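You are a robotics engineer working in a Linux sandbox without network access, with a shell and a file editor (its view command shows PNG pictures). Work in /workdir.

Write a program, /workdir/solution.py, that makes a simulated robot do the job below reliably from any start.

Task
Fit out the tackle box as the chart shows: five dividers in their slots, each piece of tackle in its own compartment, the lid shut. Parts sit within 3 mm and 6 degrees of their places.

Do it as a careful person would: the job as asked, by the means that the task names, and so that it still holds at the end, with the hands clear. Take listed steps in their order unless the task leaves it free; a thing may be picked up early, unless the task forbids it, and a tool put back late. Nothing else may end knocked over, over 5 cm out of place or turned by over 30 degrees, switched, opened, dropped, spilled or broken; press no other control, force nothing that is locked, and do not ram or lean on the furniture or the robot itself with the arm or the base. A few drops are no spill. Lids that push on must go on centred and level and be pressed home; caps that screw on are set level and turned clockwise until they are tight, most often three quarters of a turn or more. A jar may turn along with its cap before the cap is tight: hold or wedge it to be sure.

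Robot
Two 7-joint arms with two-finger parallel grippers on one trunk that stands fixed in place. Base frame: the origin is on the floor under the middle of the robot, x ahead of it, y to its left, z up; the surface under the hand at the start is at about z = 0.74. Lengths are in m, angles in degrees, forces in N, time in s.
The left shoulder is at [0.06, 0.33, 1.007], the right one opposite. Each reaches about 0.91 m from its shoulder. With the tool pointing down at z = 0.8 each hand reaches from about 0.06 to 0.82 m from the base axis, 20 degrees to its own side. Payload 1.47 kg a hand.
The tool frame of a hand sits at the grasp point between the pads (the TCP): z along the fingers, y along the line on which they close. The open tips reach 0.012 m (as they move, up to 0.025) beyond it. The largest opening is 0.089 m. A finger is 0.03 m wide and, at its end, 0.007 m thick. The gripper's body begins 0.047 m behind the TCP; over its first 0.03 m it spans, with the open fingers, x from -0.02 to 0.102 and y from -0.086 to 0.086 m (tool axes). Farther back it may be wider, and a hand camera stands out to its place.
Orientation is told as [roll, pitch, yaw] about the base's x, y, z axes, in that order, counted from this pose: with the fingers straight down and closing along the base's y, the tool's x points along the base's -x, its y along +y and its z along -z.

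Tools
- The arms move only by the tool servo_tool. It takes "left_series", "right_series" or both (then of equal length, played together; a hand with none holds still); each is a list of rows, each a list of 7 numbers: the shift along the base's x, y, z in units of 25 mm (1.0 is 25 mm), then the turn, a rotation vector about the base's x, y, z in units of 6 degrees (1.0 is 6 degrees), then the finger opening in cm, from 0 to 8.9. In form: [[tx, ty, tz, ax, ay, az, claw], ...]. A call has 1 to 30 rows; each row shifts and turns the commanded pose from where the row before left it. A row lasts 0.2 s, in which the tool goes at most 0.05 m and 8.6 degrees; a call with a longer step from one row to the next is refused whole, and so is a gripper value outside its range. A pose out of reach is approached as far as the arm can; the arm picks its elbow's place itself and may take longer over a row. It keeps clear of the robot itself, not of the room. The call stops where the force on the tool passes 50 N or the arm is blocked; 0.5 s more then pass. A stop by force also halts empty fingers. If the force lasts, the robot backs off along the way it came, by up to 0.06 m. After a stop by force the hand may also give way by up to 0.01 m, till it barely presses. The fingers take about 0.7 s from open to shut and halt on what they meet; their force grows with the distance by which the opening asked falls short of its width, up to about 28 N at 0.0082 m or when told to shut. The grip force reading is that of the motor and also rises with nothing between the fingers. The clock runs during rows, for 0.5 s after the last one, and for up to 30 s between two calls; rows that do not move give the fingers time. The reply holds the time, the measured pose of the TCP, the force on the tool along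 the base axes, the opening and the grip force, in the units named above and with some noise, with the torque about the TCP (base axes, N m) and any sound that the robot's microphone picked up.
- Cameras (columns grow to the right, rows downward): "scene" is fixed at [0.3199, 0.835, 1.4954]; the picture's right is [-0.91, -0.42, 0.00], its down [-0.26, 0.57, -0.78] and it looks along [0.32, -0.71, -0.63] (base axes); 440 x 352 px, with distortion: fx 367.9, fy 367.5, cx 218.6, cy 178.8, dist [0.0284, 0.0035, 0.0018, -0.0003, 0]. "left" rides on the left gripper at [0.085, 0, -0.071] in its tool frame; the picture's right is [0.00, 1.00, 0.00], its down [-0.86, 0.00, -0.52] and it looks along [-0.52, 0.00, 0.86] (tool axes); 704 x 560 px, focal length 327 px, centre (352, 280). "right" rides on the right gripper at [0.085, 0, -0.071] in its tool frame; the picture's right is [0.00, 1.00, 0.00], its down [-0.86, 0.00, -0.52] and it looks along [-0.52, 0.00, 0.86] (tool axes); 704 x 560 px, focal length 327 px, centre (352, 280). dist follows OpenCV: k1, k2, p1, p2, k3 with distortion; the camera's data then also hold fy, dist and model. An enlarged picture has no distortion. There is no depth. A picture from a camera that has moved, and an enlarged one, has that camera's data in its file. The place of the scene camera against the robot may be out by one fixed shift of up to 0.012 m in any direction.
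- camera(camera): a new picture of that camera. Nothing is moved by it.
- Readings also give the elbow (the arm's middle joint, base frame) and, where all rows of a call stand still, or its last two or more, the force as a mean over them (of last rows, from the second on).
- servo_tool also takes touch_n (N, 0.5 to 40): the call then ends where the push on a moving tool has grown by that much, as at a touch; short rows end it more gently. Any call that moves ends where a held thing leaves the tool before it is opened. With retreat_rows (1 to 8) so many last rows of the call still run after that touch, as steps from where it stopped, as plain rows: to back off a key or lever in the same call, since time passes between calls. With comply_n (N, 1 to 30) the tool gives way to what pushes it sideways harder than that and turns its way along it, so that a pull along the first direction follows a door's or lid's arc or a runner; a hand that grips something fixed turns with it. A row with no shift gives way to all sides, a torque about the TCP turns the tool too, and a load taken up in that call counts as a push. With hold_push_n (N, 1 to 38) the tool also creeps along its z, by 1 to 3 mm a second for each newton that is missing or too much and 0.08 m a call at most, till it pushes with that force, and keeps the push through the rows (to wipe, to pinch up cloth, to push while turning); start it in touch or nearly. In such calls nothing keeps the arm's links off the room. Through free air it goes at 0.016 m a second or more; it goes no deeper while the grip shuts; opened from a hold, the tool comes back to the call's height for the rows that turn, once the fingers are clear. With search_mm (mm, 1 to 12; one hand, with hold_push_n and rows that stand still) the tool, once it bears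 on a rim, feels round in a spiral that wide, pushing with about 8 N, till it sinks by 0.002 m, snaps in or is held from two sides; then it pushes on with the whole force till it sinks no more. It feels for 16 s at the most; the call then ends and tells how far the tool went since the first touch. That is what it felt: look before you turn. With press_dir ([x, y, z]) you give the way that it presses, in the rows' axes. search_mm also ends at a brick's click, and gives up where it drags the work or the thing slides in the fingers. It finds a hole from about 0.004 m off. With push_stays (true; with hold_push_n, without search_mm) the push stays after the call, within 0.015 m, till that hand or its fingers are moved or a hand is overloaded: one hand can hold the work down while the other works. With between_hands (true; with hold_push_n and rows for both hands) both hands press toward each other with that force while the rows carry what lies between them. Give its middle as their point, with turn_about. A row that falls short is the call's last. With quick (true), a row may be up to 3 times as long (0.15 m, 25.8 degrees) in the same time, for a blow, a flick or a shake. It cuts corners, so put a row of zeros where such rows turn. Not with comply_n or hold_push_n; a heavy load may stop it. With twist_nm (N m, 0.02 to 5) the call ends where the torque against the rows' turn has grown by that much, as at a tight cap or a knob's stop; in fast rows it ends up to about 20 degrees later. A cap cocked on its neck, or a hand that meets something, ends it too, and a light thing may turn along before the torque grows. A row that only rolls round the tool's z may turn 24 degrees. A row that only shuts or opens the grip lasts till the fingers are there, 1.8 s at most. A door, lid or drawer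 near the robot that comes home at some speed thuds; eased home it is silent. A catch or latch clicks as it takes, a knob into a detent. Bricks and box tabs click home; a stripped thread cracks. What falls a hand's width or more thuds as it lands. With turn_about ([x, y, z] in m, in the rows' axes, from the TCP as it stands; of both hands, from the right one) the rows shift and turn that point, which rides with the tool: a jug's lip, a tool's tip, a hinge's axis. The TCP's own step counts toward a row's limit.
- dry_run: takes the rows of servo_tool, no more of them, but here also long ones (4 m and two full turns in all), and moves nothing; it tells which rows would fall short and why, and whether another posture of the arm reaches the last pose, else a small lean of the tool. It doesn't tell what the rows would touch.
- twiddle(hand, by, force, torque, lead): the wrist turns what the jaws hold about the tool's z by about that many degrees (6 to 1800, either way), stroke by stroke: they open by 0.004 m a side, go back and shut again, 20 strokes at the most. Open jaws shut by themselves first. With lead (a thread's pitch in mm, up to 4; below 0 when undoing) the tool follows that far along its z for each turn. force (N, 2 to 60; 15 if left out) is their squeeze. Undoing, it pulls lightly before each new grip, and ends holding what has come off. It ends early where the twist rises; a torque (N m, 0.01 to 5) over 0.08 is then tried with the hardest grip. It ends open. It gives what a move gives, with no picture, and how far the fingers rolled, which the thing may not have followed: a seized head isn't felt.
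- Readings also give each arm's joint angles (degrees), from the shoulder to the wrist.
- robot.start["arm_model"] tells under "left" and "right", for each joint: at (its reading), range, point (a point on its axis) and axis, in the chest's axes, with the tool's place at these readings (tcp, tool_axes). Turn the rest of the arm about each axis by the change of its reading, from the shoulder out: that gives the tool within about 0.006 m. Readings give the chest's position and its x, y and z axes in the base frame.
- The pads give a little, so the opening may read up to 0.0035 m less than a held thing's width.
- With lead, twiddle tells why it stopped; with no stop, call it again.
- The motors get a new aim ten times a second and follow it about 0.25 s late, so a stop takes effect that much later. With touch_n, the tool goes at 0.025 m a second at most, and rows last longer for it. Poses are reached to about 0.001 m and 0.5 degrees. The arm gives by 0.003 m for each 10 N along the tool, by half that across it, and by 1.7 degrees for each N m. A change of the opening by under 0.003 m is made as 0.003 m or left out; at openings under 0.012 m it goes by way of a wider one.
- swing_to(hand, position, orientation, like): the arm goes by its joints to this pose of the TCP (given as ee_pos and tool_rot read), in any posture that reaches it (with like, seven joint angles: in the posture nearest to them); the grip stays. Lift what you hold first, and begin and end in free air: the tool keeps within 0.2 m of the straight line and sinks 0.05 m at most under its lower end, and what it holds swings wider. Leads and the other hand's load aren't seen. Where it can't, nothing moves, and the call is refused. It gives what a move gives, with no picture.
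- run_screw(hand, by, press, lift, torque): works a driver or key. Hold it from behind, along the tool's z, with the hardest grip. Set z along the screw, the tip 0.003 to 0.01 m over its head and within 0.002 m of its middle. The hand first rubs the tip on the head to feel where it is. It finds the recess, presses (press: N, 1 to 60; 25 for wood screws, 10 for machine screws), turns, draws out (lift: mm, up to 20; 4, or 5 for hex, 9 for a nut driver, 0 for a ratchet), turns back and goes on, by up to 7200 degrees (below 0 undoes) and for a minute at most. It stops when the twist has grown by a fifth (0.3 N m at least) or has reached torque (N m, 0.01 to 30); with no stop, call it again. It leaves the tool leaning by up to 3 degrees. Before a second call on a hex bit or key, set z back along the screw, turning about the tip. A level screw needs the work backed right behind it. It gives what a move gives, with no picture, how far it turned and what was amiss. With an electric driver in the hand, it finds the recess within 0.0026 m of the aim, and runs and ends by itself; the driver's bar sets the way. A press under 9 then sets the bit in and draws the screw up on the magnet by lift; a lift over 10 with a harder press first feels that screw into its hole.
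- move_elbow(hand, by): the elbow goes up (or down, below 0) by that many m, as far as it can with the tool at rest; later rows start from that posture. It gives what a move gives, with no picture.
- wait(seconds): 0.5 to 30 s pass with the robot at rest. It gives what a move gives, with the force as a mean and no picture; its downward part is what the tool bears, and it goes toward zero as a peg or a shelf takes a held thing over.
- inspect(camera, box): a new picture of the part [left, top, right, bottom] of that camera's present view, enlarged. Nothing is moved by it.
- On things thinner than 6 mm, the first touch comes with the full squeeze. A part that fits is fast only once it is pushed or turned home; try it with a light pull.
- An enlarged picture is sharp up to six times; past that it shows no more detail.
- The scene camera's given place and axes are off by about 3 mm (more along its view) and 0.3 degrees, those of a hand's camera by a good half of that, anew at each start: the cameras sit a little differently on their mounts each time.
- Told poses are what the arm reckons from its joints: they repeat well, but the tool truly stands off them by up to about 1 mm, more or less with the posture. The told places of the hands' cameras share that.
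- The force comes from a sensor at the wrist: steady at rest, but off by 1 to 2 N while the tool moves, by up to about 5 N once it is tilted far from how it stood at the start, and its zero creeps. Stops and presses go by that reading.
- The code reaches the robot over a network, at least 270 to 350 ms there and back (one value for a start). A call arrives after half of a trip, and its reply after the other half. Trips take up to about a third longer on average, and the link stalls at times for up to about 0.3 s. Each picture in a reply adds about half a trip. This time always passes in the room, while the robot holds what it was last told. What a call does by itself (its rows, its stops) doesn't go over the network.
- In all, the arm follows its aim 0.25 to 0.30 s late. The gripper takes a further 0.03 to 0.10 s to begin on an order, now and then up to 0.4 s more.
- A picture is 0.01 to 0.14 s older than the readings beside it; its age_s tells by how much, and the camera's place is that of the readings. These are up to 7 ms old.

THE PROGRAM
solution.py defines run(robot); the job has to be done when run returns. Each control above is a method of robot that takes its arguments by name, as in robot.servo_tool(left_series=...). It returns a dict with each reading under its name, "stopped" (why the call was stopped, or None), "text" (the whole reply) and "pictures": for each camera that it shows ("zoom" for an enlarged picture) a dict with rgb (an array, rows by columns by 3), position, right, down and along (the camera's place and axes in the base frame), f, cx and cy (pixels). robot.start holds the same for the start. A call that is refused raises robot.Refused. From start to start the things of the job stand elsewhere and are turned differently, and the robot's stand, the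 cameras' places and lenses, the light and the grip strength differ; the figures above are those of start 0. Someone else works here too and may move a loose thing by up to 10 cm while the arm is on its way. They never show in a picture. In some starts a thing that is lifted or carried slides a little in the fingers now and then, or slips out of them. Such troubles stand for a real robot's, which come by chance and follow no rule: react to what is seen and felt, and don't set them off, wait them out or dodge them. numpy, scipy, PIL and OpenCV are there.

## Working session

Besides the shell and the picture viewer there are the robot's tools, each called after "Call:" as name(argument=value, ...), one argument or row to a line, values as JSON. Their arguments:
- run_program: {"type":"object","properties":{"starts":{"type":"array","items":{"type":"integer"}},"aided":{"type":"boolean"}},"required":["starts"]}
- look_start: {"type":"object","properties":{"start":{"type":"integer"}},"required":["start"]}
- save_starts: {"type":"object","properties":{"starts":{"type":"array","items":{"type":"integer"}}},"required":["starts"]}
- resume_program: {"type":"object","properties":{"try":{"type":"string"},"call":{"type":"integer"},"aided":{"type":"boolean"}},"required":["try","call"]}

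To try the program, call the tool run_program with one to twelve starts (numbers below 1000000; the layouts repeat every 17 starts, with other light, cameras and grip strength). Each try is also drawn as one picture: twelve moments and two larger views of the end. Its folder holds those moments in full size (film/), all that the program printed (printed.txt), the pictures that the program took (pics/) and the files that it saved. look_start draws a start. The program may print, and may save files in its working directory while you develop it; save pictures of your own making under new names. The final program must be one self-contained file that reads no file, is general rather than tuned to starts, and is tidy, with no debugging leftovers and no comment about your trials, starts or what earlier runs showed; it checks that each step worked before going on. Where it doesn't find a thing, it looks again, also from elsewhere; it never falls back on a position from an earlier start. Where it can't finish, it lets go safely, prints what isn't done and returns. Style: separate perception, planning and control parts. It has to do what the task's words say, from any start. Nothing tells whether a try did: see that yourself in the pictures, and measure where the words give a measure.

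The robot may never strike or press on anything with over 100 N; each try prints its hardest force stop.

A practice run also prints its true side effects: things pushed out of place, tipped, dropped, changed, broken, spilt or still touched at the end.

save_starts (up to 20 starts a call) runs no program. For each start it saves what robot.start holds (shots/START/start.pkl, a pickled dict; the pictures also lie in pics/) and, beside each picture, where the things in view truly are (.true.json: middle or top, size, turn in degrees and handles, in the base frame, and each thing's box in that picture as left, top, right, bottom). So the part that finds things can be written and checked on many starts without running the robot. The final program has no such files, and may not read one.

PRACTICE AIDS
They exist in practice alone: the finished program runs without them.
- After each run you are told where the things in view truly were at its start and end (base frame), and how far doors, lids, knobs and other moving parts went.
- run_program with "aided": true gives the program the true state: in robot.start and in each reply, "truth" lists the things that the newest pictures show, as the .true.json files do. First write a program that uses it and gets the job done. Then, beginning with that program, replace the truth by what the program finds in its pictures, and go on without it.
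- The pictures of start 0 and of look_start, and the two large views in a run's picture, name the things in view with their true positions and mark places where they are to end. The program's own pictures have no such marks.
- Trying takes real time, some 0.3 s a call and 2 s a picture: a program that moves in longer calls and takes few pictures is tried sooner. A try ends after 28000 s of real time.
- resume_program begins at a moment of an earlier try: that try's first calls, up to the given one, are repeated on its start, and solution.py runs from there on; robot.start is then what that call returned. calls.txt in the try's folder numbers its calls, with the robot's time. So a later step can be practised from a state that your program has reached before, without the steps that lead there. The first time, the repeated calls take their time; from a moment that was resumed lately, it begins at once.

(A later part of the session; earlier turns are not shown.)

```bash
cd /workdir && ls src; cat src/n_scout.py; cat src/q_job.py
```

```text
a_head.py
b_models.py
c_view.py
d_box.py
e_things.py
f_chart.py
j_plan.py
k_scene.py
l_moves.py
m_control.py
n_scout.py
p_handle.py
q_job.py

class Scout:
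    """Moves the cameras about and keeps the scene up to date with what they show."""

    def __init__(self, mover):
        self.mover, self.rig, self.scene = mover, mover.rig, mover.scene
        self.offset = Pose()

    def views_from(self, hand, poses):
        """A view from each of the poses that the hand gets to."""
        for pose in poses:
            try:
                self.mover.travel(hand, hand.reach.within(pose), WIDE_OPEN)
            except Setback:
                continue
            yield hand.look()

    def close_views(self, hand, where, apart_from=None):
        """Views from near by of the point that where() gives, each from another side than the one before."""
        scene, taken = self.scene, []
        while True:
            point, obstacles = where(), scene.obstacles(apart_from)
            options = [(view[0] + abs(wrap(yaw - hand.wound_yaw)) / 60 + 3 * (yaw in taken), yaw, view[1])
                       for yaw in range(0, 360, 45) if not taken or abs(wrap(yaw - taken[-1])) > 80
                       for view in [close_view(hand.reach, point, yaw, obstacles)] if view]
            options.sort(key=lambda option: option[0])
            taken.append(options[self.mover.travel_to_any(hand, [option[2] for option in options], WIDE_OPEN)][1])
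            yield self.check_box(hand)[0] if scene.is_over_box(point, 0.06) else hand.look()

    def hands_for(self, point):
        """The hands, the one that is better placed for a point first."""
        return sorted(self.rig.hands, key=lambda hand: np.linalg.norm(point - hand.reach.shoulder)
                      + 0.4 * min(np.linalg.norm(point - hand.pose.p), 0.4))

    # ---- Box and chart

    def balance_colours(self):
        for hand in self.rig.hands:
            self.mover.park(hand)
            hand.white = white_point(hand.picture())

    def find_box(self):
        for hand in self.rig.hands:
            self.mover.park(hand.other)
            places = ((0.45, 0.06), (0.35, 0.0), (0.55, 0.1), (0.45, 0.3))
            for view in self.views_from(hand, (tool_pose([x, y * hand.sign, 1.05]) for x, y in places)):
                box = find_box(view)
                if box is not None:
                    self.scene.move_box(box)
                    return
        raise Setback("the box wasn't found")

    def calibrate(self, hand):
        """Learns how the hand's camera sits on its mount, from views of the box at several turns of the wrist."""
        self.mover.park(hand.other)
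        for height in (0.17, 0.2, 0.15):
            over = self.scene.box.apply([-0.04, 0.04 * hand.sign, height])
            poses = [tool_pose(over, yaw * hand.sign, pitch) for yaw, pitch in ((0, 0), (60, 10), (130, 0))]
            views = list(self.views_from(hand, poses))
            boxes = [follow_box(view, self.scene.box) for view in views]
            if len(views) == len(poses) and all(box is not None and box.apart(boxes[0])[0] < 0.015 for box in boxes):
                error, box = calibrate_mount(views, boxes)
                if rims_agree(views, box):
                    hand.mount_error = error
                    self.scene.move_box(box)
                    return
            self.scene.move_box(next((box for box in boxes[::-1] if box is not None), self.scene.box))
        raise Setback(f"the {hand.side} camera couldn't be set against the box")

    def chart_views(self, hand, side):
        """Views toward the back of the table on one side; where a drawing shows, one aimed right at it follows."""
        self.mover.park(hand.other)
        x, y = self.scene.box.p[:2]
        poses = (tool_pose([max(x - back, 0.38), y + aside * side, 1.02], yaw * side, pitch)
                 for back, aside, yaw, pitch in ((0.1, 0.29, 5, -49), (0.15, 0.36, -8, -42), (0.05, 0.24, 18, -54),
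                                                 (0.1, 0.29, 40, -45), (0.15, 0.1, -10, -45)))
        for view in self.views_from(hand, poses):
            yield view
            aims = [view.camera.p + view.rays(corners.mean(0)) for corners in drawing_corners(view)]
            yield from self.views_from(hand, (camera_pose(view.camera.p, aim, 16.0) for aim in aims[:1]))

    def read_chart(self):
        charts = (read_chart(view) for across, hand in product((1, -1), self.rig.hands)
                  for view in self.chart_views(hand, across * hand.sign))
        self.scene.chart = next(filter(None, charts), None)
        if self.scene.chart is None:
            raise Setback("the chart couldn't be read")

    def check_box(self, hand):
        """Takes the box's pose from a view of this hand, as it stands; gives the view and that pose, if it shows."""
        view = hand.look()
        box = follow_box(view, self.scene.box)
        if box is not None:
            self.scene.move_box(box)
        return view, box

    def watch(self, hand, point=None, zoom=1.0):
        """Views of the box, or of a point over it, from a hand and from its partner, in terms of the first one's arm.

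        The arms reckon their places slightly differently; the box, which both cameras see, ties them together.
        """
        far_view, far_box = self.check_box(hand.other)
        view, box = self.check_box(hand)
        if box is None and far_box is None:
            raise Setback("the box is out of sight")
        if box is not None and far_box is not None and box.apart(far_box)[0] < 0.008:
            offset = box @ far_box.inverse()
            self.offset = offset if hand is self.rig.left else offset.inverse()
        offset = self.offset if hand is self.rig.left else self.offset.inverse()
        if box is None:
            self.scene.move_box(offset @ far_box)
        if point is not None:
            far_view = hand.other.look(point, zoom)
        far_view.camera = offset @ far_view.camera
        return [far_view, view]

    def views_of_box(self, place):
        """Two close views of a place, given in the box's frame, taken while the box stood still."""
        scene = self.scene
        for hand in self.hands_for(scene.box.apply(place)):
            views, box = [], scene.box
            try:
                for view in islice(self.close_views(hand, lambda: scene.box.apply(place)), 4):
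                    views, box = [*(views if scene.box.apart(box)[0] < 0.005 else []), view], scene.box
                    if len(views) == 2:
                        return views
            except Setback:
                continue
        raise Setback("the box couldn't be looked into")

    def check_slot(self, slot, views=None):
        """Notes whether a divider sits in a slot, from the views if they show it, else from close ones."""
        scene = self.scene
        scene.seated.discard(slot)
        if (views and is_seated(views, divider_seat(scene.box, *slot), scene.screens())
                or is_seated(self.views_of_box([lane_x(slot[0]), slot_y(slot[1]), 0.0]),
                             divider_seat(scene.box, *slot), scene.screens())):
            scene.seated.add(slot)
            scene.things = [thing for thing in scene.things if not scene.is_seated(thing)]

    def review_box(self):
        """Goes over all that should be in the box, and looks closer at whatever isn't plainly there."""
        scene = self.scene
        views, box = self.views_of_box([0, 0, 0.02]), scene.box
        doubted = [thing for thing in scene.things if scene.is_over_box(thing.pose.p)
                   and not sight_in_place(views, thing, scene.screens(thing))]
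        for slot in scene.chart.slots:
            self.check_slot(slot, views if scene.box.apart(box)[0] < 0.004 else None)
        for thing in doubted:
            if thing in scene.things:
                self.inspect(thing)

    def look_at_lid(self):
        for hand in self.rig.hands:
            self.mover.post(hand, (60, 72, 50, 85, 90, 75))
        views = [self.check_box(hand)[0] for hand in self.rig.hands]
        angle = lid_angle(views, self.scene.box)
        if angle is None:
            raise Setback("the lid's tab isn't in sight")
        self.scene.lid = angle

    # ---- Loose things

    def survey(self, hand, kinds, wide=False):
        """Looks over the hand's side of the table for things of these kinds, and for the boards."""
        scene, turn_out = self.scene, 25 * hand.sign
        places = [(0.36, 0.14, 0), (0.36, 0.40, 0), (0.6, 0.40, 0), (0.58, 0.2, 0), (0.62, 0.28, -15)]
        if wide:
            places = [(0.3, 0.02, 0), (0.5, 0.0, 0), (0.6, 0.12, -20), (0.45, 0.28, 0), (0.66, 0.42, -15),
                      (0.45, 0.55, 0), (0.28, 0.3, 10)]
            turn_out = 60 * hand.sign
        views = list(self.views_from(hand, (tool_pose([x, y * hand.sign, 1.0], turn_out * (1 - abs(pitch) / 20), pitch)
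                                            for x, y, pitch in places)))
        if not views:
            raise Setback(f"the {hand.side} hand couldn't look over the table")
        scene.board = find_board(views, BOARD, scene.board, scene.screens())
        scene.move_rack(find_board(views, RACK, scene.rack, scene.screens()))
        scene.bare[hand.side] = bare_table(views)
        for kind in kinds:
            self.note_things(views, kind)

    def note_things(self, views, kind):
        """Brings the loose things of a kind up to date with the views."""
        scene = self.scene
        found = [replace(thing, views=()) for thing in search_thing(views, kind, scene.screens())]
        if kind is DIVIDER and scene.rack:
            racked = [sight_racked(views, scene.rack, place, scene.screens()) for place in rack_places(scene.rack)]
            found = [replace(thing, views=thing.views[-1:]) for thing in racked] + found
        found = [thing for thing in found if thing.match > 0.55 and not scene.is_seated(thing)
                 and not any(is_part_of(thing, other) for other in scene.things)]
        known = [thing for thing in scene.things_of(kind) if not is_gone(views, thing, scene.screens())]
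        count = DIVIDER_COUNT - len(scene.seated) if kind is DIVIDER else 1
        scene.things = [thing for thing in scene.things if thing.kind is not kind] + distinct(found + known)[:count]

    def find(self, kind):
        """A close sighting of the next thing of a kind, looked for over ever more of the table and in the box."""
        scene = self.scene
        hands = self.rig.hands if kind is DIVIDER else self.rig.hands[::-1]
        if scene.stale:
            self.survey(hands[0], [kind] if kind is DIVIDER else [one for one in TACKLE if not scene.is_packed(one)])
            scene.stale = False
        searches = [partial(self.survey, hand, [kind], wide) for wide in (False, True) for hand in hands]
        searches.insert(1, lambda: self.note_things(self.views_of_box([0, 0, 0.02]), kind))
        while searches or scene.things_of(kind):
            thing = min(scene.things_of(kind), key=lambda one: (one.match > 0, one.pose.apart(scene.box)[0]),
                        default=None)
            if thing is None:
                searches.pop(0)()
            elif thing.views or self.inspect(thing):
                return thing
        raise Lost(f"the {kind.name} wasn't found")

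    def inspect(self, thing):
        """Sights a thing closely from two sides, and tells whether it did; else forgets the thing."""
        for hand in self.hands_for(thing.pose.p):
            try:
                if self.sight_closely(hand, thing):
                    return True
                break
            except Setback:
                continue
        self.scene.things.remove(thing)
        return False

    def sight_closely(self, hand, thing):
        scene, views, box = self.scene, [], self.scene.box
        for view in islice(self.close_views(hand, lambda: thing.pose.p, thing), 4):
            views, box = [*(views[-1:] if scene.box.apart(box)[0] < 0.005 else []), view], scene.box
            seen = sight_again(views, thing, scene.things, scene.screens(thing))
            if seen is None and len(views) > 1:
                views = views[-1:]
                seen = sight_again(views, thing, scene.things, scene.screens(thing))
            if seen is None:
                continue
            if scene.is_over_box(seen.pose.p) and seen.kind not in (DIVIDER, SINKER):
                view.enlarged = hand.look(seen.pose.p, min(0.135 / (seen.kind.half.max() + 0.015), 4.0))
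            shift = seen.pose.apart(thing.pose)[0]
            scene.stale |= thing.match > 0 and shift > 0.025
            if len(views) > 1 and shift < 0.04:
                thing.adopt(self.come_to_rest(views, seen, scene.screens(thing)))
                return True
            thing.pose = seen.pose
        return False

    def follow_boards(self, views):
        scene = self.scene
        scene.board = follow_board(views, BOARD, scene.board, scene.screens())
        scene.move_rack(follow_board(views, RACK, scene.rack, scene.screens()))

    def come_to_rest(self, views, seen, screens):
        """A sighting, refined by what the thing stands in or lies on."""
        scene = self.scene
        self.follow_boards(views)
        for place in rack_places(scene.rack) if seen.kind is DIVIDER and scene.rack else ():
            if place.apart(seen.pose)[0] < 0.018:
                racked = sight_racked(views, scene.rack, place, scene.screens())
                if racked.match > seen.match - 0.12:
                    return racked
        standing = scene.is_over_box(seen.pose.p) and (stand_tub(views, seen, screens) if seen.kind is TUB
                                                       else stand_sinker(views, seen))
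        if standing:
            return standing
        lying = (seen.kind is SPOOL and settle_spool(views, seen, scene.spool_rests(seen.pose.p), screens)
                 or settle(views, seen, scene.levels(seen), screens))
        return sharpened(views, lying, screens) if scene.is_on_box_floor(lying) else lying

    def confirm(self, hand, thing):
        """Refines a sighting by a view from where the hand stands; tells whether the thing is still just there."""
        scene, expected = self.scene, thing.pose
        view = self.check_box(hand)[0] if scene.is_over_box(expected.p) else hand.look()
        if scene.is_racked(thing):
            self.follow_boards([view])
            shows = sight_racked([view], scene.rack, thing.pose, scene.screens()).match > 0.45
        else:
            shows = sight_in_place([view], thing, scene.screens(thing))
            if shows:
                boxed, screens = scene.is_on_box_floor(thing), scene.screens(thing)
                unmoved = shows.pose.apart(expected)[0] < (0.005 if boxed else 0.0035)
                views = [*(earlier for earlier in thing.views[-2:] if unmoved and earlier.side == hand.side), view]
                lying = fit_lying(views, thing.kind, thing.pose, screens)
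                thing.adopt(sharpened(views, lying, screens) if boxed else lying)
        if not shows:
            thing.views = ()
        return bool(shows) and thing.pose.apart(expected)[0] < 0.012

    def in_hand(self, hand):
        """Measures the box, and how the load sits between the fingers; tells whether the load showed clearly."""
        load, tool = hand.load, hand.pose
        views = self.watch(hand, (tool @ load.pose).p, 3.0 if load.kind is DIVIDER else 2.0)
        seen = sight_held(views, load.kind, tool @ load.pose, tool.R, self.scene.screens())
        held = tool.inverse() @ seen.pose
        hand.load = Load(load.kind, held, hand.gap) if load.kind is DIVIDER else load.slid(held, hand.gap)
        return seen.match > 0.5


# ======================================================================================================================
# The job
# ======================================================================================================================

FACE_ON, ASLANT = (90, 75, 60), (60, 72, 50, 85)


class Job:
    """The steps of the task in their order, each tried again after a setback."""

    def __init__(self, robot):
        self.rig = Rig(robot)
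        self.scene = Scene()
        self.mover = Mover(self.rig, self.scene)
        self.scout = Scout(self.mover)
        self.handler = Handler(self.scout)
        self.tried = Counter()

    def attempt(self, step, *arguments):
        """What a step gives, or None after a setback."""
        try:
            return step(*arguments)
        except (Setback, ValueError, cv2.error) as setback:
            print(f"Setback: {setback}.")
            self.tried["search"] += isinstance(setback, Lost)
            return None

    def persist(self, step, *arguments, tries=14):
        """Repeats a step until it tells that its aim is met."""
        self.handler.failed.clear()
        self.tried.clear()
        for _ in range(tries):
            if self.attempt(step, *arguments):
                return True
            self.free_hands()
            if self.tried["search"]:
                break
        return False

    def free_hands(self):
        """Sets down whatever the hands still hold, and notes where a lost thing should be looked for."""
        for hand in self.rig.hands:
            if hand.load is not None and hand.holds(hand.load.width):
                rests = table_rests(self.scene, hand.load.kind, hand.pose @ hand.load.pose)
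                self.attempt(self.handler.put_on_table, hand, rests)
            if hand.load is not None and hand.holds(hand.load.width):
                self.attempt(self.handler.put_down_here, hand)
            if hand.load is not None:
                self.scene.things.append(Sighting(hand.load.kind, (hand.pose @ hand.load.pose).at_height(BOARD_Z)))
                hand.load = None

    def get_ready(self):
        self.scout.balance_colours()
        self.scout.find_box()
        self.scout.calibrate(self.rig.left)
        self.scout.read_chart()
        self.scout.survey(self.rig.left, [DIVIDER])
        self.scout.calibrate(self.rig.right)
        self.scout.survey(self.rig.right, TACKLE)
        return True

    def place(self, thing, rests_in):
        """Brings a thing to one of its rests in the box and gives the hand that did it; None if there's no way."""
        bearings = FACE_ON if thing.kind is DIVIDER else ASLANT
        self.handler.draw_box_near()
        plan = self.handler.choose(thing, rests_in(self.scene.box), bearings)
        if plan is None:
            return None
        hand, grasp, release = plan
        self.handler.pick(hand, thing, grasp)
        self.tried["entry"] += 1
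        self.handler.bring_to_box(hand, release, bearings)
        self.handler.put_in_box(hand, rests_in, release)
        return hand

    def set_out(self, thing):
        """Moves a thing to where it lies better for the hands; tells whether there was a way."""
        plans = (self.handler.choose(thing, table_rests(self.scene, thing.kind, thing.pose, thing, righting))
                 for righting in (True, False))
        plan = next(filter(None, plans), None)
        if plan is None:
            return False
        hand, grasp, release = plan
        self.tried["set out"] += 1
        self.handler.pick(hand, thing, grasp)
        self.handler.put_on_table(hand, [release.rest])
        return True

    def draw_free(self, thing):
        """Draws a thing that can't be gripped where it lies a little way into the open."""
        for hand in self.scout.hands_for(thing.pose.p):
            if self.handler.drag(hand, thing, list(open_places(hand.reach, thing, self.scene))):
                return
        self.handler.failed.clear()
        thing.views = ()
        raise Setback(f"no way to take the {thing.kind.name} was found")

    def tidy(self, thing, cell):
        """Improves how a thing lies in its compartment; tells whether anything was done.

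        A thing is taken up and put in anew if it is turned wrongly, if drawing didn't bring it near enough, or if it is
        the float, which only rolls when it is drawn.
        """
        self.tried["tidying"] += 1
        kind, box, count = thing.kind, self.scene.box, self.tried["tidying"]
        if count > (5 if sits_right(thing, box, cell) else 9):
            return False
        neat = neat_pose(thing, box, cell)
        shift, angle = neat.apart(thing.pose)
        untidy = shift > (0.0018 if count < 3 and kind is not FLOAT else 0.0022) or angle > 4
        stubborn = count % 3 == 0 and shift > PLACE_SHIFT
        anew = not faces_right(thing, box, cell) or (untidy if kind is FLOAT else stubborn)
        if anew and self.place(thing, lambda now: compartment_rests(now, cell, kind)):
            return True
        return untidy and any(self.handler.drag(hand, thing, [(0.0, neat)]) for hand in self.scout.hands_for(neat.p))

    def fit_divider(self, slot):
        """Takes a divider one step toward a slot; tells whether one sits there."""
        scene = self.scene
        if self.tried.pop("entry", 0):
            self.scout.check_slot(slot)
        if slot in scene.seated:
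            return True
        thing = self.scout.find(DIVIDER)
        if scene.is_over_box(thing.pose.p):
            self.scout.check_slot(slot, thing.views)
            if slot in scene.seated:
                return True
        hand = self.place(thing, lambda box: slot_rests(box, *slot))
        if hand:
            hand.grip(WIDE_OPEN)
            self.scout.check_slot(slot, self.scout.watch(hand, divider_seat(scene.box, *slot).p, 3.0))
            del self.tried["entry"]
        elif not self.set_out(thing):
            self.draw_free(thing)
        return slot in scene.seated

    def pack(self, kind, if_easy):
        """Takes a piece of tackle one step toward its compartment; if_easy leaves it where that needs a detour."""
        scene, cell = self.scene, self.scene.chart.compartments[kind]
        thing = self.scout.find(kind)
        if scene.is_packed(kind):
            tidied = self.tidy(thing, cell)
            thing.views = ()
            return not tidied
        if self.place(thing, lambda box: compartment_rests(box, cell, kind)):
            return False
        if if_easy and not scene.is_over_box(thing.pose.p):
            return True
        if not (self.tried["set out"] < 4 and self.set_out(thing)
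                or self.place(thing, lambda box: compartment_rests(box, cell, kind, rough=True))):
            self.draw_free(thing)
        return False

    def review(self):
        self.scout.review_box()
        return True

    def shut(self):
        self.scout.look_at_lid()
        if self.scene.lid > 2:
            self.handler.draw_box_near()
            self.handler.shut_lid()
            self.scout.look_at_lid()
        return self.scene.lid <= 2

    def do(self):
        scene = self.scene
        if not self.persist(self.get_ready, tries=3):
            return
        for _ in range(2):
            for slot in sorted(scene.chart.slots, key=lambda slot: -slot[1]):
                self.persist(self.fit_divider, slot)
            for if_easy, kind in product((True, False), TACKLE):
                if not scene.is_packed(kind):
                    self.persist(self.pack, kind, if_easy)
            self.persist(self.review, tries=2)
            if not self.missing():
                self.persist(self.shut, tries=5)
                return

    def missing(self):
        """What isn't in its place in the box."""
        scene = self.scene
        if scene.chart is None:
            return ["the dividers", "the tackle"]
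        return ([f"the divider in lane {lane + 1}, slot {slot}" for lane, slot in scene.chart.slots
                 if (lane, slot) not in scene.seated]
                + [f"the {kind.name}" for kind in TACKLE if not scene.is_packed(kind)])

    def askew(self):
        """What lies in its compartment but not near enough to its place."""
        scene = self.scene
        return [f"lining up the {kind.name}" for kind in TACKLE if scene.is_packed(kind)
                and not sits_right(scene.things_of(kind)[0], scene.box, scene.chart.compartments[kind])]

    def finish(self):
        self.free_hands()
        for hand in self.rig.hands:
            self.attempt(self.mover.park, hand)
        undone = self.missing() + self.askew() + (["the lid"] if self.scene.lid > 2 else [])
        print(f"Not done: {'; '.join(undone)}." if undone else "The tackle box is fitted out and shut.")


def run(robot):
    job = Job(robot)
    try:
        job.do()
    finally:
        job.finish()
```

```bash
cd /workdir && cat src/p_handle.py; cat src/m_control.py
```

```text
class Handler:
    """Picks things up, puts them down and works the lid."""

    def __init__(self, scout):
        self.scout, self.mover, self.rig, self.scene = scout, scout.mover, scout.rig, scout.scene
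        self.failed = []

    def choose(self, thing, rests, bearings=()):
        """The best hand, grasp and release for bringing a thing to one of the rests, or None.

        Grasps like one that has failed are left out. With bearings, the other hand is sent to watch the box.
        """
        refused = {hand: [] for hand in self.rig.hands}

        def plans(hand):
            unseen = all(view.side != hand.side for view in thing.views)
            transfers = plan_transfers(hand.reach, thing, rests, self.scene.obstacles(thing))
            for cost, (grasp, release) in islice(transfers, 150):
                if len(refused[hand]) > 7:
                    return
                yield cost + 4 * unseen, hand, grasp, release

        for _, hand, grasp, release in heapq.merge(*map(plans, self.rig.hands), key=lambda plan: plan[0]):
            if any(is_alike(grasp.tool, tool) for tool in self.failed + refused[hand]):
                continue
            self.mover.unwind(hand)
            self.mover.stand_by(hand, grasp.tool, bearings)
            if hand.can_reach(hand.reach.within(grasp.tool.raised(0.1)), grasp.tool, grasp.tool.raised(0.06),
                              release.tool.raised(0.05), release.tool):
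                return hand, grasp, release
            refused[hand].append(grasp.tool)
        return None

    def pick(self, hand, thing, grasp):
        """Takes a thing and lifts it."""
        name, width = thing.kind.name, grasp.load.width
        self.mover.travel(hand, grasp.tool.shifted(-0.065 * grasp.way_in), max(grasp.opening, 0.05))
        planned = thing.pose
        if not self.scout.confirm(hand, thing):
            self.failed.append(grasp.tool)
            raise Setback(f"the {name} has moved")
        tool = thing.pose @ planned.inverse() @ grasp.tool
        hand.grip(grasp.opening)
        stopped = hand.move(tool.shifted(-0.03 * grasp.way_in), touch_n=12) or hand.move(tool, step=0.005, touch_n=6)
        blocked = stopped and hand.pose.apart(tool)[0] > 0.003
        if not blocked:
            hand.grip(0.0)
        if blocked or not hand.holds(width):
            hand.grip(grasp.opening)
            hand.move(tool.shifted(-0.06 * grasp.way_in), step=0.02)
            thing.views = ()
            self.failed.append(grasp.tool)
            raise Setback(f"the fingers {'were blocked at' if blocked else 'missed'} the {name}")
        hand.load = grasp.load.slid(hand.pose.inverse() @ tool @ grasp.load.pose, hand.gap)
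        self.scene.things.remove(thing)
        hand.move(hand.pose.shifted(-0.015 * grasp.way_in), hand.pose.shifted(-0.055 * grasp.way_in), step=0.012)
        hand.check_load()

    def best_release(self, hand, rests, like=None):
        """The best release of the load into one of the rests; with like, the tool is turned about as in that one."""
        load = hand.load
        rests = [rest for rest in rests if like is None or (rest.pose @ load.pose.inverse()).apart(like.tool)[1] < 45]
        for _, release in plan_releases(hand.reach, load, rests, self.scene.obstacles()):
            return release
        raise Setback(f"the {load.kind.name} can't be put down as it sits in the fingers")

    def bring_to_box(self, hand, release, bearings):
        """Carries the load to over the front lane, and has the other hand check that the box is still there."""
        hover, box = hover_pose(release.tool, hand.load, 0.024), self.scene.box
        depth = box.local(hover.p)[0] - lane_x(0)
        if (depth > 0.03 and not self.scene.is_over_box(hand.pose.p)) or not self.mover.is_posted(hand.other, bearings):
            self.mover.travel(hand, hover.shifted(-depth * box.R[:, 0]))
            self.mover.post(hand.other, bearings)
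            self.scout.check_box(hand.other)

    def line_up(self, hand, rests_in, release):
        """Holds the load over its place in the box until measuring both no longer changes the release."""
        release = self.best_release(hand, rests_in(self.scene.box), release)
        for _ in range(4):
            hover = hover_pose(release.tool, hand.load, 0.014)
            self.mover.travel(hand, hover)
            measured = self.scout.in_hand(hand)
            hand.check_load()
            release = self.best_release(hand, rests_in(self.scene.box), release)
            shift, angle = hover_pose(release.tool, hand.load, 0.014).apart(hover)
            if shift < 0.005 and angle < 4 and (measured or hand.load.kind is not DIVIDER):
                return release
        raise Setback(f"the {hand.load.kind.name} couldn't be lined up with its place")

    def put_in_box(self, hand, rests_in, release):
        """Lowers the load into its place in the box and lets go; where it catches, tries a little to either side."""
        for aside in (0, 0, 0.001, -0.001):
            release, load = self.line_up(hand, rests_in, release), hand.load
            way = (tilted_entry(release.tool, load, self.scene.box) if load.kind is DIVIDER
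                   else straight_entry(release, load))
            hand.move(*(pose.shifted(aside * self.scene.box.R[:, 0]) for pose in way), step=0.005, touch_n=6)
            hand.check_load()
            short = hand.pose.p[2] - release.tool.p[2]
            if short < 0.003 or (load.kind is not DIVIDER and release.drop + short < GENTLE_DROP):
                self.let_go(hand, load.opening, release.drop + short)
                return
            hand.move(hand.pose.at_height(hover_pose(release.tool, load, 0.014).p[2]), step=0.01)
        raise Setback(f"the {hand.load.kind.name} didn't go in")

    def put_on_table(self, hand, rests):
        release = self.best_release(hand, rests)
        self.mover.travel(hand, release.tool.raised(0.025))
        hand.move(release.tool.raised(-0.001 * (release.drop == 0)), step=0.005, touch_n=4)
        hand.check_load()
        self.let_go(hand, hand.load.width + 0.012, release.drop)

    def put_down_here(self, hand):
        """Lowers the load straight down until it touches, and lets go."""
        tool = hand.pose
        hand.move(tool.raised(TABLE_Z - hand.load.points(tool)[:, 2].min()), step=0.005, touch_n=4)
        self.let_go(hand, hand.load.opening, 0.0)

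    def let_go(self, hand, opening, drop):
        """Opens the fingers until they pinch nothing and lifts them clear; the load should fall by the drop."""
        kind = hand.load.kind
        self.scene.things.append(Sighting(kind, (hand.pose @ hand.load.pose).raised(-drop)))
        hand.load = None
        snug = kind in SNUG and drop > 0.008
        hand.grip(max(opening, 0.0248) if snug else opening)
        for _ in range(3):
            if snug:  # Once it has dropped, the fingers have room to come away from the walls.
                hand.grip(0.0212)
            if not hand.is_pinching():
                break
            hand.grip(hand.gap + 0.004)
            hand.move(hand.pose.raised(0.003))
        hand.move(hand.pose.raised(0.01), hand.pose.raised(0.055), step=0.012)

    def drag(self, hand, thing, goals):
        """Presses the shut fingers on a thing and draws it to one of the goals; tells whether there was a way."""
        for goal, way in islice(plan_drags(hand.reach, thing, goals, self.scene.obstacles(thing)), 30):
            if any(is_alike(way[0], tool) for tool in self.failed):
                continue
            self.failed.append(way[0])
            self.mover.make_room(hand, way[0])
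            if hand.can_reach(hand.reach.within(way[0].raised(0.1)), way[0], way[-1]):
                break
        else:
            return False
        self.mover.travel(hand, way[0].raised(0.06), 0.05)
        thing.views = ()
        if not sight_in_place([hand.look()], thing, self.scene.screens(thing)):
            raise Setback(f"the {thing.kind.name} has moved")
        hand.grip(0.0)
        touched = hand.move(way[0].raised(0.03), touch_n=12) or hand.move(way[0].raised(-0.006), step=0.005, touch_n=4)
        height = hand.pose.p[2] - way[0].p[2]
        below_rim = RIM_Z - 0.004 - crest_of(thing)[2] if self.scene.is_over_box(thing.pose.p) else 0.0
        if touched and height < max(0.007, below_rim):
            hand.move(*(pose.raised(height) for pose in way[1:]), step=0.003, hold_push_n=4)
            thing.pose = goal
        thing.match = 0.0
        hand.move(hand.pose.raised(0.01), hand.pose.raised(0.055), step=0.012)
        return True

    def draw_box_near(self):
        """Draws the box toward the robot if it stands too far off."""
        box = self.scene.box
        hand = min(self.rig.hands, key=lambda hand: np.linalg.norm(box.p - hand.reach.shoulder))
        way = plan_box_draw(hand.reach, box)
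        if not way:
            return
        self.mover.travel(hand, way[0].raised(0.08), WIDE_OPEN)
        seen = self.scout.check_box(hand)[1]
        if seen is not None and seen.apart(box)[0] < 0.008:
            hand.grip(0.0)
            if not (hand.move(way[0].raised(0.02), touch_n=12) or hand.move(way[0], step=0.005, touch_n=4)):
                hand.move(way[1], step=0.005, touch_n=15)
                self.scene.move_box(box.shifted(hand.pose.p - way[0].p + 0.016 * box.R[:, 0]))
            hand.move(hand.pose.shifted(0.004 * box.R[:, 0]), hand.pose.raised(0.08), step=0.012)
            hand.grip(WIDE_OPEN)
            self.scout.check_box(hand)
        raise Setback("the box stood too far off")

    def shut_lid(self):
        """Takes the lid's tab between the open fingers, leads it over and eases it down."""
        scene = self.scene
        options = [(cost, hand, way) for hand in self.rig.hands
                   for cost, way in plan_lid_ways(hand.reach, scene.box, scene.lid)]
        for _, hand, way in sorted(options, key=lambda option: option[0])[:24]:
            entry = way[0][0] @ Pose(np.array([0, 0, -0.05]))
            if not any(is_alike(entry, tool) for tool in self.failed) and hand.can_reach(
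                    hand.reach.within(entry.raised(0.03)), *(pose for pose, _ in way[::4]), way[-1][0]):
                break
        else:
            self.failed.clear()
            raise Setback("the lid is out of reach")
        self.failed.append(entry)
        self.mover.travel(hand, entry, way[0][1])
        if not hand.can_reach(*(pose for pose, _ in way[::4]), way[-1][0]):
            self.mover.park(hand, afresh=True)
            self.mover.travel(hand, entry, way[0][1])
        before = scene.box
        self.scout.watch(hand)
        if scene.box.apart(before)[0] > 0.008:
            raise Setback("the box has moved")
        poses, gaps = [scene.box @ before.inverse() @ pose for pose, _ in way], [gap for _, gap in way]
        stopped = hand.move(poses[0], step=0.006, touch_n=4) or hand.play(poses[1:], gaps[1:], touch_n=10)
        if stopped:
            hand.grip(hand.gap + 0.01)
        hand.move(hand.pose @ Pose(np.array([0, 0, -0.05])), step=0.01)


# ======================================================================================================================
# Control
# ======================================================================================================================

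ROW_SHIFT, ROW_TURN, MAX_ROWS = 0.025, 6.0, 30
HOME_JOINTS = [-20.0, -30.0, 0.0, 139.0, 0.0, 71.0, -160.0]


class Setback(Exception):
    """A step that didn't work out; the job goes on from what is seen next."""


class Lost(Setback):
    """A thing that was looked for everywhere."""


class Rig:
    """The robot with its latest readings and its two hands."""

    def __init__(self, robot):
        self.robot = robot
        self.readings = dict(robot.start)
        self.hands = self.left, self.right = Hand(self, "left"), Hand(self, "right")

    def call(self, control, **arguments):
        try:
            reply = getattr(self.robot, control)(**arguments)
        except self.robot.Refused as refusal:
            raise Setback(f"{control} was refused: {refusal}") from refusal
        if control != "dry_run":
            self.readings.update(reply)
        return reply


class Hand:
    """One arm with its gripper and camera."""

    def __init__(self, rig, side):
        self.rig, self.side = rig, side
        self.sign = 1 if side == "left" else -1
        self.reach = Reach.of(rig.readings, side)
        self.first_picture = rig.readings["pictures"].get(side) or self.picture()
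        self.white = np.ones(3, np.float32)
        self.mount_error = Pose()
        self.asked_gap = WIDE_OPEN
        self.load = None

    def reading(self, name):
        return self.rig.readings[f"{self.side}_{name}"]

    @property
    def other(self):
        return self.rig.right if self is self.rig.left else self.rig.left

    @property
    def pose(self):
        angles = Rotation.from_euler("xyz", self.reading("tool_rot"), degrees=True)
        return Pose(np.array(self.reading("ee_pos"), float), angles.as_matrix() @ FINGERS_DOWN)

    @property
    def gap(self):
        return float(self.reading("finger_gap"))

    @property
    def blocks(self):
        return hand_blocks(self.pose, self.gap)

    @property
    def wound_yaw(self):
        """The tool's yaw, counted on through full turns as the last joint counts it."""
        expected = heading(self.pose.p - self.reading("elbow")) + self.sign * (180 + self.reading("joint angles")[6])
        return expected + wrap(lean_and_yaw(self.pose.R)[1] - expected)

    def picture(self):
        return self.rig.call("camera", camera=self.side)["pictures"][self.side]

    def look(self, at=None, zoom=1.0):
        """A new view; with a zoom, of the part of the picture round a point."""
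        if at is None:
            picture = self.picture()
        else:
            size = np.array(self.first_picture["rgb"].shape[1::-1])
            local = (self.pose @ CAMERA).local(at)
            middle = local[:2] / local[2] * self.first_picture["f"] + size / 2
            corner = np.clip(middle - size / zoom / 2, 0, size - size / zoom)
            box = [int(value) for value in (*corner, *(corner + size / zoom))]
            picture = self.rig.call("inspect", camera=self.side, box=box)["pictures"]["zoom"]
        return View(picture, self.side, self.mount_error, self.white, self.blocks + self.other.blocks)

    def rows(self, poses, gaps):
        return [[*map(float, (end.p - start.p) / ROW_SHIFT), *map(float, turn_vector(end.R @ start.R.T) / ROW_TURN),
                 100 * float(min(gap, WIDE_OPEN))] for start, end, gap in zip([self.pose, *poses], poses, gaps)]

    def play(self, poses, gaps, **options):
        """Goes through the poses, one a row; gives why it was stopped, or None.

        Each further call begins with the last pose of the one before, which makes up for any lag.
        """
        for first in range(0, max(len(poses) - 1, 1), MAX_ROWS - 1):
            rows = self.rows(poses[first:first + MAX_ROWS], gaps[first:first + MAX_ROWS])
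            self.asked_gap = rows[-1][-1] / 100
            reply = self.rig.call("servo_tool", **{f"{self.side}_series": rows}, **options)
            if reply["stopped"] or self.pose.apart(poses[first + len(rows) - 1])[0] > 0.008:
                return reply["stopped"] or "the arm fell short"
        return None

    def move(self, *goals, gap=None, step=0.04, **options):
        poses = self.reach.sweep(self.pose, self.wound_yaw, goals, step, min(7.5, step * 400))
        return self.play(poses, [self.asked_gap if gap is None else gap] * len(poses), **options)

    def grip(self, gap):
        self.play([self.pose], [gap])

    def can_reach(self, *goals):
        poses = self.reach.sweep(self.pose, self.wound_yaw, goals, 0.3, 60.0)
        reply = self.rig.call("dry_run", **{f"{self.side}_series": self.rows(poses, [self.asked_gap] * len(poses))})
        return "fall short" not in reply["text"]

    def holds(self, width):
        """Whether the shut fingers have stopped on a thing of about that width."""
        return max(0.6 * width - 0.002, 0.0012) < self.gap < width + 0.006

    def is_pinching(self):
        """Whether fingers that aren't told to shut press on something between them."""
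        return self.reading("grip_force") > 0.7

    def check_load(self):
        if self.load is not None and not self.holds(self.load.width):
            raise Setback(f"the {self.load.kind.name} slipped out")


class Mover:
    """Takes the hands from place to place round what stands on the table."""

    def __init__(self, rig, scene):
        self.rig, self.scene = rig, scene

    def route(self, hand, goal, gap):
        obstacles = self.scene.obstacles() + [block.grown(0.015) for block in hand.other.blocks]
        return plan_route(hand.reach, hand.pose, hand.wound_yaw, goal, max(gap, hand.gap), obstacles, hand.load)

    def travel(self, hand, goal, gap=None):
        """Takes a hand to a goal; if it doesn't get there, again with its partner parked, then from a new posture."""
        gap = hand.asked_gap if gap is None else gap
        self.make_room(hand, goal)
        for number in range(3):
            route = self.route(hand, goal, gap)
            stopped = hand.move(*route, gap=gap) if route else "it has no free way"
            hand.check_load()
            shift, angle = hand.pose.apart(goal)
            if shift < 0.004 and angle < 3:
                return
            if number == 0 and hand.other.load is None:
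                self.park(hand.other)
            elif number == 1 and route:
                self.park(hand, afresh=True)
        raise Setback(f"the {hand.side} hand didn't arrive: {stopped}")

    def travel_to_any(self, hand, goals, gap):
        """Goes to the first of the goals that the arm can reach, and gives its number."""
        for afresh, (number, goal) in product((False, True), enumerate(goals)):
            if afresh and number == 0:
                self.park(hand, afresh)
            self.make_room(hand, goal)
            route = self.route(hand, goal, gap)
            if route and hand.can_reach(*route):
                self.travel(hand, goal, gap)
                return number
        raise Setback(f"the {hand.side} hand can't get where it should")

    @staticmethod
    def is_in_the_way(other, hand, goal):
        """Whether the other hand, at a pose, would hinder a hand at its goal."""
        return (hand.sign * (other.p[1] - goal.p[1]) > -0.08
                or hand_clearance(goal, WIDE_OPEN, hand_blocks(other, WIDE_OPEN), 0.06) < 0.05)

    def make_room(self, hand, goal):
        if hand.other.load is None and self.is_in_the_way(hand.other.pose, hand, goal):
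            self.park(hand.other)

    @staticmethod
    def home(hand):
        return tool_pose([0.36, 0.46 * hand.sign, 1.0], 40 * hand.sign)

    def is_parked(self, hand):
        return hand.pose.apart(self.home(hand))[0] < 0.02

    def park(self, hand, afresh=False):
        """Takes a hand to its side of the robot; afresh, or if its joints don't let it get there, in a new posture."""
        home = self.home(hand)
        if not self.is_parked(hand):
            hand.move(*(self.route(hand, home, hand.asked_gap) or [hand.pose.raised(0.1), home]))
        if not self.is_parked(hand):
            hand.move(hand.pose.at_height(max(hand.pose.p[2], home.p[2])))
        if (afresh or not self.is_parked(hand)) and hand.pose.p[2] > home.p[2] - 0.1:
            self.rig.call("swing_to", hand=hand.side, position=home.p.tolist(), like=HOME_JOINTS,
                          orientation=[0.0, 0.0, float(lean_and_yaw(home.R)[1])])

    def unwind(self, hand):
        """Brings the elbow back over the arm's line, from which it drifts until the shoulder's joint is at its end."""
        if abs(hand.reading("joint angles")[2]) > 55:
            self.park(hand, afresh=True)

    def is_posted(self, hand, bearings):
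        return any(hand.pose.apart(post)[0] < 0.04 for post in watch_posts(self.scene.box, hand.sign, bearings))

    def post(self, hand, bearings):
        """Brings a hand to where its camera watches the box."""
        if not self.is_posted(hand, bearings):
            self.travel_to_any(hand, watch_posts(self.scene.box, hand.sign, bearings), WIDE_OPEN)

    def stand_by(self, hand, goal, bearings):
        """Has the other hand watch the box, or park if it would hinder this hand's way to a goal there."""
        posts = watch_posts(self.scene.box, hand.other.sign, bearings)
        if posts and not self.is_in_the_way(posts[0], hand, goal):
            self.post(hand.other, bearings)
        else:
            self.park(hand.other)
```

```bash
cd /workdir && cat runs/075_start491/printed.txt | head -50; wc -l runs/075_start491/log.txt; cat dev/hooks.py | head -80; cat dev/x51.py
```

```text
[187] drag minnow True 1 705,6,836 y-20 l15 6s
[204] drag minnow True 1 703,13,839 y-67 l21 6s
[251] drag pencil True 1 657,-116,837 y70 l0 6s
[268] drag pencil True 1 658,-118,837 y-110 l0 6s
[320] drag crank True 1 657,33,838 y69 l0 8s
[352] Setback: the fingers missed the sinker.
[434] drag bead tub True 1 610,67,843 y0 l0 5s
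[499] drag popper True 7 745,-382,832 y-120 l0 8s
[542] Setback: the fingers missed the float.
[550] Setback: no way to take the float was found.
[566] Setback: the fingers missed the float.
[596] Setback: the float slipped out.
[674] Setback: the float wasn't found.
[821] Setback: the fingers missed the divider.
[837] Setback: the fingers missed the divider.
[846] Setback: the divider has moved.
[864] Setback: the fingers missed the divider.
[873] Setback: the divider has moved.
[884] Setback: the divider has moved.
[893] Setback: the divider has moved.
[902] Setback: the divider has moved.
[916] Setback: the fingers were blocked at the divider.
[925] Setback: the divider has moved.
[934] Setback: the divider has moved.
[949] Setback: the fingers missed the divider.
[978] Setback: the fingers missed the divider.
[993] Setback: the fingers missed the divider.
[1050] Setback: the minnow wasn't found.
[1104] Setback: the crank wasn't found.
 for x, y, pitch in places)))
  File "solution.py", line 2254, in views_from
    self.mover.travel(hand, hand.reach.within(pose), WIDE_OPEN)
    ~~~~~~~~~~~~~~~~~^^^^^^^^^^^^^^^^^^^^^^^^^^^^^^^^^^^^^^^^^^
  File "solution.py", line 2170, in travel
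    stopped = hand.move(*route, gap=gap) if route else "it has no free way"
              ~~~~~~~~~^^^^^^^^^^^^^^^^^
  File "solution.py", line 2131, in move
    return self.play(poses, [self.asked_gap if gap is None else gap] * len(poses), **options)
           ~~~~~~~~~^^^^^^^^^^^^^^^^^^^^^^^^^^^^^^^^^^^^^^^^^^^^^^^^^^^^^^^^^^^^^^^^^^^^^^^^^
  File "solution.py", line 2124, in play
    reply = self.rig.call("servo_tool", **{f"{self.side}_series": rows}, **options)
  File "solution.py", line 2968, in _c
    if _S['n']==_S.get('limit',1150): raise KeyboardInterrupt
                                      ^^^^^^^^^^^^^^^^^^^^^^^
KeyboardInterrupt

END min -1,1,1 y0 t0 | pen 1,-1,1 y0 t0 | cra -0,0,1 y0 t0 | pop 0,1,1 y1 t0 | sin 1,1,0 t0 | bea -0,-1,1 t0 | flo 232,-124,-4 y125 t161 | lea 0,-1,1 t0 lid [-0.0]
[1155] Not done: the divider in lane 1, slot 1; the minnow; the crank; the popper; the sinker; the bead tub; the float; the leader spool; the lid.
calls 1155 t 2375.8 real 1321
320 runs/075_start491/log.txt

# ---- dev hooks
import pickle as _pk, time as _tm, traceback as _tb
_S=dict(n=0,truth={},job=None,t0=_tm.time(),div=[],log=open('log.txt','w'),stops=0)
_KEY={'minnow':'minnow','pencil':'pencil','crank':'crank','popper':'popper','sinker':'sinker','bead tub':'tub','float':'float','leader spool':'spool','divider':'yellow divider'}
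def _log(*a):
    print('[%d %.0fs]'%(_S['n'],_S['job'].rig.readings['t'] if _S['job'] else 0),*a,file=_S['log'],flush=True)
_print=print
def print(*a,**k):
    if 'file' not in k: _print('[%d]'%_S['n'],*[str(x)[:150] for x in a]); _log('PRINT',*a)
    else: _print(*a,**k)
_call=Rig.call
def _c(self,control,**a):
    _S['n']+=1
    if _S['n']==_S.get('limit',1150): raise KeyboardInterrupt
    r=_call(self,control,**a)
    if r.get('truth') and control in('camera','inspect'):
        _S['last']=r['truth']
    extra=[l[:160] for l in r['text'].split('\n') if control=='servo_tool' and not l.startswith(('left_','right_','chest','t:')) and 'joints allow' not in l and l.strip()]
    if extra: _log('  reply',str(extra)[:130])
    if control=='dry_run' and 'fall short' in r['text']: _log('  dry',r['text'][:200].replace('\n',' '))
    if control=='swing_to': _log('unwound',a['hand'],_v(r[a['hand']+'_joint angles']))
    return r
Rig.call=_c
_look=Hand.look
def _l(self,at=None,zoom=1.0):
    v=_look(self,at,zoom); sc=_S['job'].scene; v.n=_S['n']; v.truth=_S.get('last')
    if _S.get('keep',True):
        _pk.dump(dict(pic=dict(rgb=(v.rgb*self.white*255).round().astype(np.uint8),position=v.camera.p,right=v.camera.R[:,0],down=v.camera.R[:,1],along=v.camera.R[:,2],f=v.focal,cx=v.centre[0]+.5,cy=v.centre[1]+.5),white=self.white,hands=[(b.pose.p,b.pose.R,b.half) for b in v.hands],truth=v.truth,box=sc.box and (sc.box.p,sc.box.R),side=self.side,seated=set(sc.seated),things=[(t.kind.name,t.pose.p,t.pose.R,t.match) for t in sc.things],tool=(self.pose.p,self.pose.R),load=self.load and (self.load.kind.name,self.load.pose.p,self.load.pose.R,self.load.width),board=sc.board and (sc.board.p,sc.board.R),rack=sc.rack and (sc.rack.p,sc.rack.R)),open('v%03d.pkl'%v.n,'wb'))
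    return v
Hand.look=_l
def _tr(kind,p):
    c=[t for t in (_S.get('last') or []) if _KEY[kind.name] in t['name']]
    return min(c,key=lambda t:np.linalg.norm(np.array(t['centre'])-p)) if c else None
def _v(a): return ','.join('%.0f'%x for x in a)
def _err(kind,pose):
    t=_tr(kind,pose.p); tilt=angle_between(pose.R[:,2],UP)
    if not t: return 'at %s y%.0f t%.0f'%(_v(pose.p*1000),pose.yaw,tilt)
    return 'err %s yaw %.0f tilt %.0f/%s'%(_v((pose.p-t['centre'])*1000),wrap(pose.yaw-t['yaw']-(90 if kind is DIVIDER else 180),180 if kind is DIVIDER else 360) if kind.form!='round' else 0,tilt,t['tilt'])
def _wrap(cls,name,after=None,before=None):
    f=getattr(cls,name); static=isinstance(cls.__dict__[name],staticmethod)
    def g(*a,**k):
        if before: before(*a,**k)
        t=_tm.time(); r=f(*a,**k); _S['dt']=_tm.time()-t
        if after: after(r,*a,**k)
        return r
    setattr(cls,name,staticmethod(g) if static else g)
def _t(p): return '%s y%.0f l%.0f'%(_v(p.p*1000),lean_and_yaw(p.R)[1],angle_between(p.R[:,2],-UP))
def _inbox(s,t):
    if t.kind is DIVIDER or not s.scene.is_over_box(t.pose.p): return ''
    c=s.scene.chart.compartments[t.kind]; return 'OFF %s y%.0f'%(_v((s.scene.box.local(t.pose.p)-c.middle)[:2]*1000),wrap(t.pose.yaw-s.scene.box.yaw-90))
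_wrap(Scout,'inspect',lambda r,s,t:_log('inspect',r,t.kind.name,'m%.2f'%t.match,_err(t.kind,t.pose),_inbox(s,t),[v.n for v in t.views]))
_wrap(Scout,'confirm',lambda r,s,h,t:_log('confirm',r,'m%.2f %s'%(t.match,_err(t.kind,t.pose))))
_wrap(Scout,'in_hand',lambda r,s,h:_log('in_hand',r,_err(h.load.kind,h.pose@h.load.pose),'moved %.1fmm %.1fdeg'%(1000*_S['held'].apart(h.load.pose)[0],_S['held'].apart(h.load.pose)[1]),'gap',h.gap),lambda s,h:_S.update(held=h.load.pose))
_wrap(Scout,'survey',lambda r,s,h,k,w=False:_log('survey',h.side,w,' '.join('%s %.2f'%(t.kind.name[:3],t.match) for t in s.scene.things if t.kind in k),'board',s.scene.board and _v(s.scene.board.p*1000),'rack',s.scene.rack and _v(s.scene.rack.p*1000)))
_wrap(Scout,'calibrate',lambda r,s,h:_log('cal',h.side,h.mount_error.p.round(4),turn_vector(h.mount_error.R).round(2),s.scene.box.p.round(4),round(s.scene.box.yaw,1)))
_wrap(Scout,'read_chart',lambda r,s:_log('chart',s.scene.chart.slots,[(c.lane,c.left,c.head) for c in s.scene.chart.compartments.values()]))
_wrap(Scout,'check_slot',lambda r,s,sl,v=None:_log('slot',sl,sl in s.scene.seated,_err(DIVIDER,divider_seat(s.scene.box,*sl))))
_wrap(Handler,'choose',lambda r,s,t,re,b=():_log('choose',t.kind.name,'%.0fs'%_S['dt'],r and '%s %s open %.0f/%.1f -> %s drop %.0f shift %.0f'%(r[0].side,_t(r[1].tool),1000*r[1].opening,1000*r[1].load.width,_t(r[2].tool),1000*r[2].drop,1000*np.linalg.norm(r[2].shift))))
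_wrap(Handler,'pick',lambda r,s,h,t,g:_log('picked gap',h.gap))
_wrap(Handler,'drag',lambda r,s,h,t,g:(print if r else _log)('drag',t.kind.name,r,len(g),_t(h.pose),'%.0fs'%_S['dt']))
_wrap(Handler,'put_on_table',lambda r,s,h,t:print('set down',s.scene.things[-1].kind.name,_v(s.scene.things[-1].pose.p*1000)))
_wrap(Handler,'let_go',None,lambda s,h,o,d:_log('let go',_t(h.pose),'drop %.0f'%(1000*d),'F',h.reading('ft_force')))
_gr=Hand.grip
def _g(self,gap):
    g=self.gap; _gr(self,gap)
    if _S.get('letting'): _log('   grip',g,'ask %.4f'%gap,'->',self.gap)
Hand.grip=_g
_wrap(Handler,'let_go',lambda r,s,h,o,d:(_S.update(letting=0),_log('   lifted F',h.reading('ft_force'))),lambda *a:_S.update(letting=1))
_wrap(Scout,'look_at_lid',lambda r,s:_log('lid',s.scene.lid,[t.get('now') for t in _S.get('last') or [] if 'lid' in t['name']]))
_mb=Scene.move_box
def _m(self,box):
    if self.box is not None and self.box.apart(box)[0]>0.006: print('box moved',_v((box.p-self.box.p)*1000))
    _mb(self,box)
Scene.move_box=_m
_att=Job.attempt
def _a(self,step,*a):
    def g(*a):
        try: return step(*a)
        except (ValueError,cv2.error): _print(_tb.format_exc()[-700:]); raise

_pk0=Handler.pick
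def _pk1(self,hand,thing,grasp):
    g=grasp.load.pose.inverse(); tip=g.apply([0,0,tip_reach(grasp.load.width)])
    _log('PICK',thing.kind.name,'tip in thing',_v(tip*1000),'closing',g.R[:,1].round(2),'along',g.R[:,2].round(2),'w %.1f'%(1000*grasp.load.width),'inbox',self.scene.is_over_box(thing.pose.p),'z %.0f'%(1000*thing.pose.p[2]))
    return _pk0(self,hand,thing,grasp)
Handler.pick=_pk1
_ho=Hand.holds
def _ho1(self,w):
    r=_ho(self,w)
    if not r: _log('  not held: gap',self.gap,'want %.4f'%w)
    return r
Hand.holds=_ho1
```

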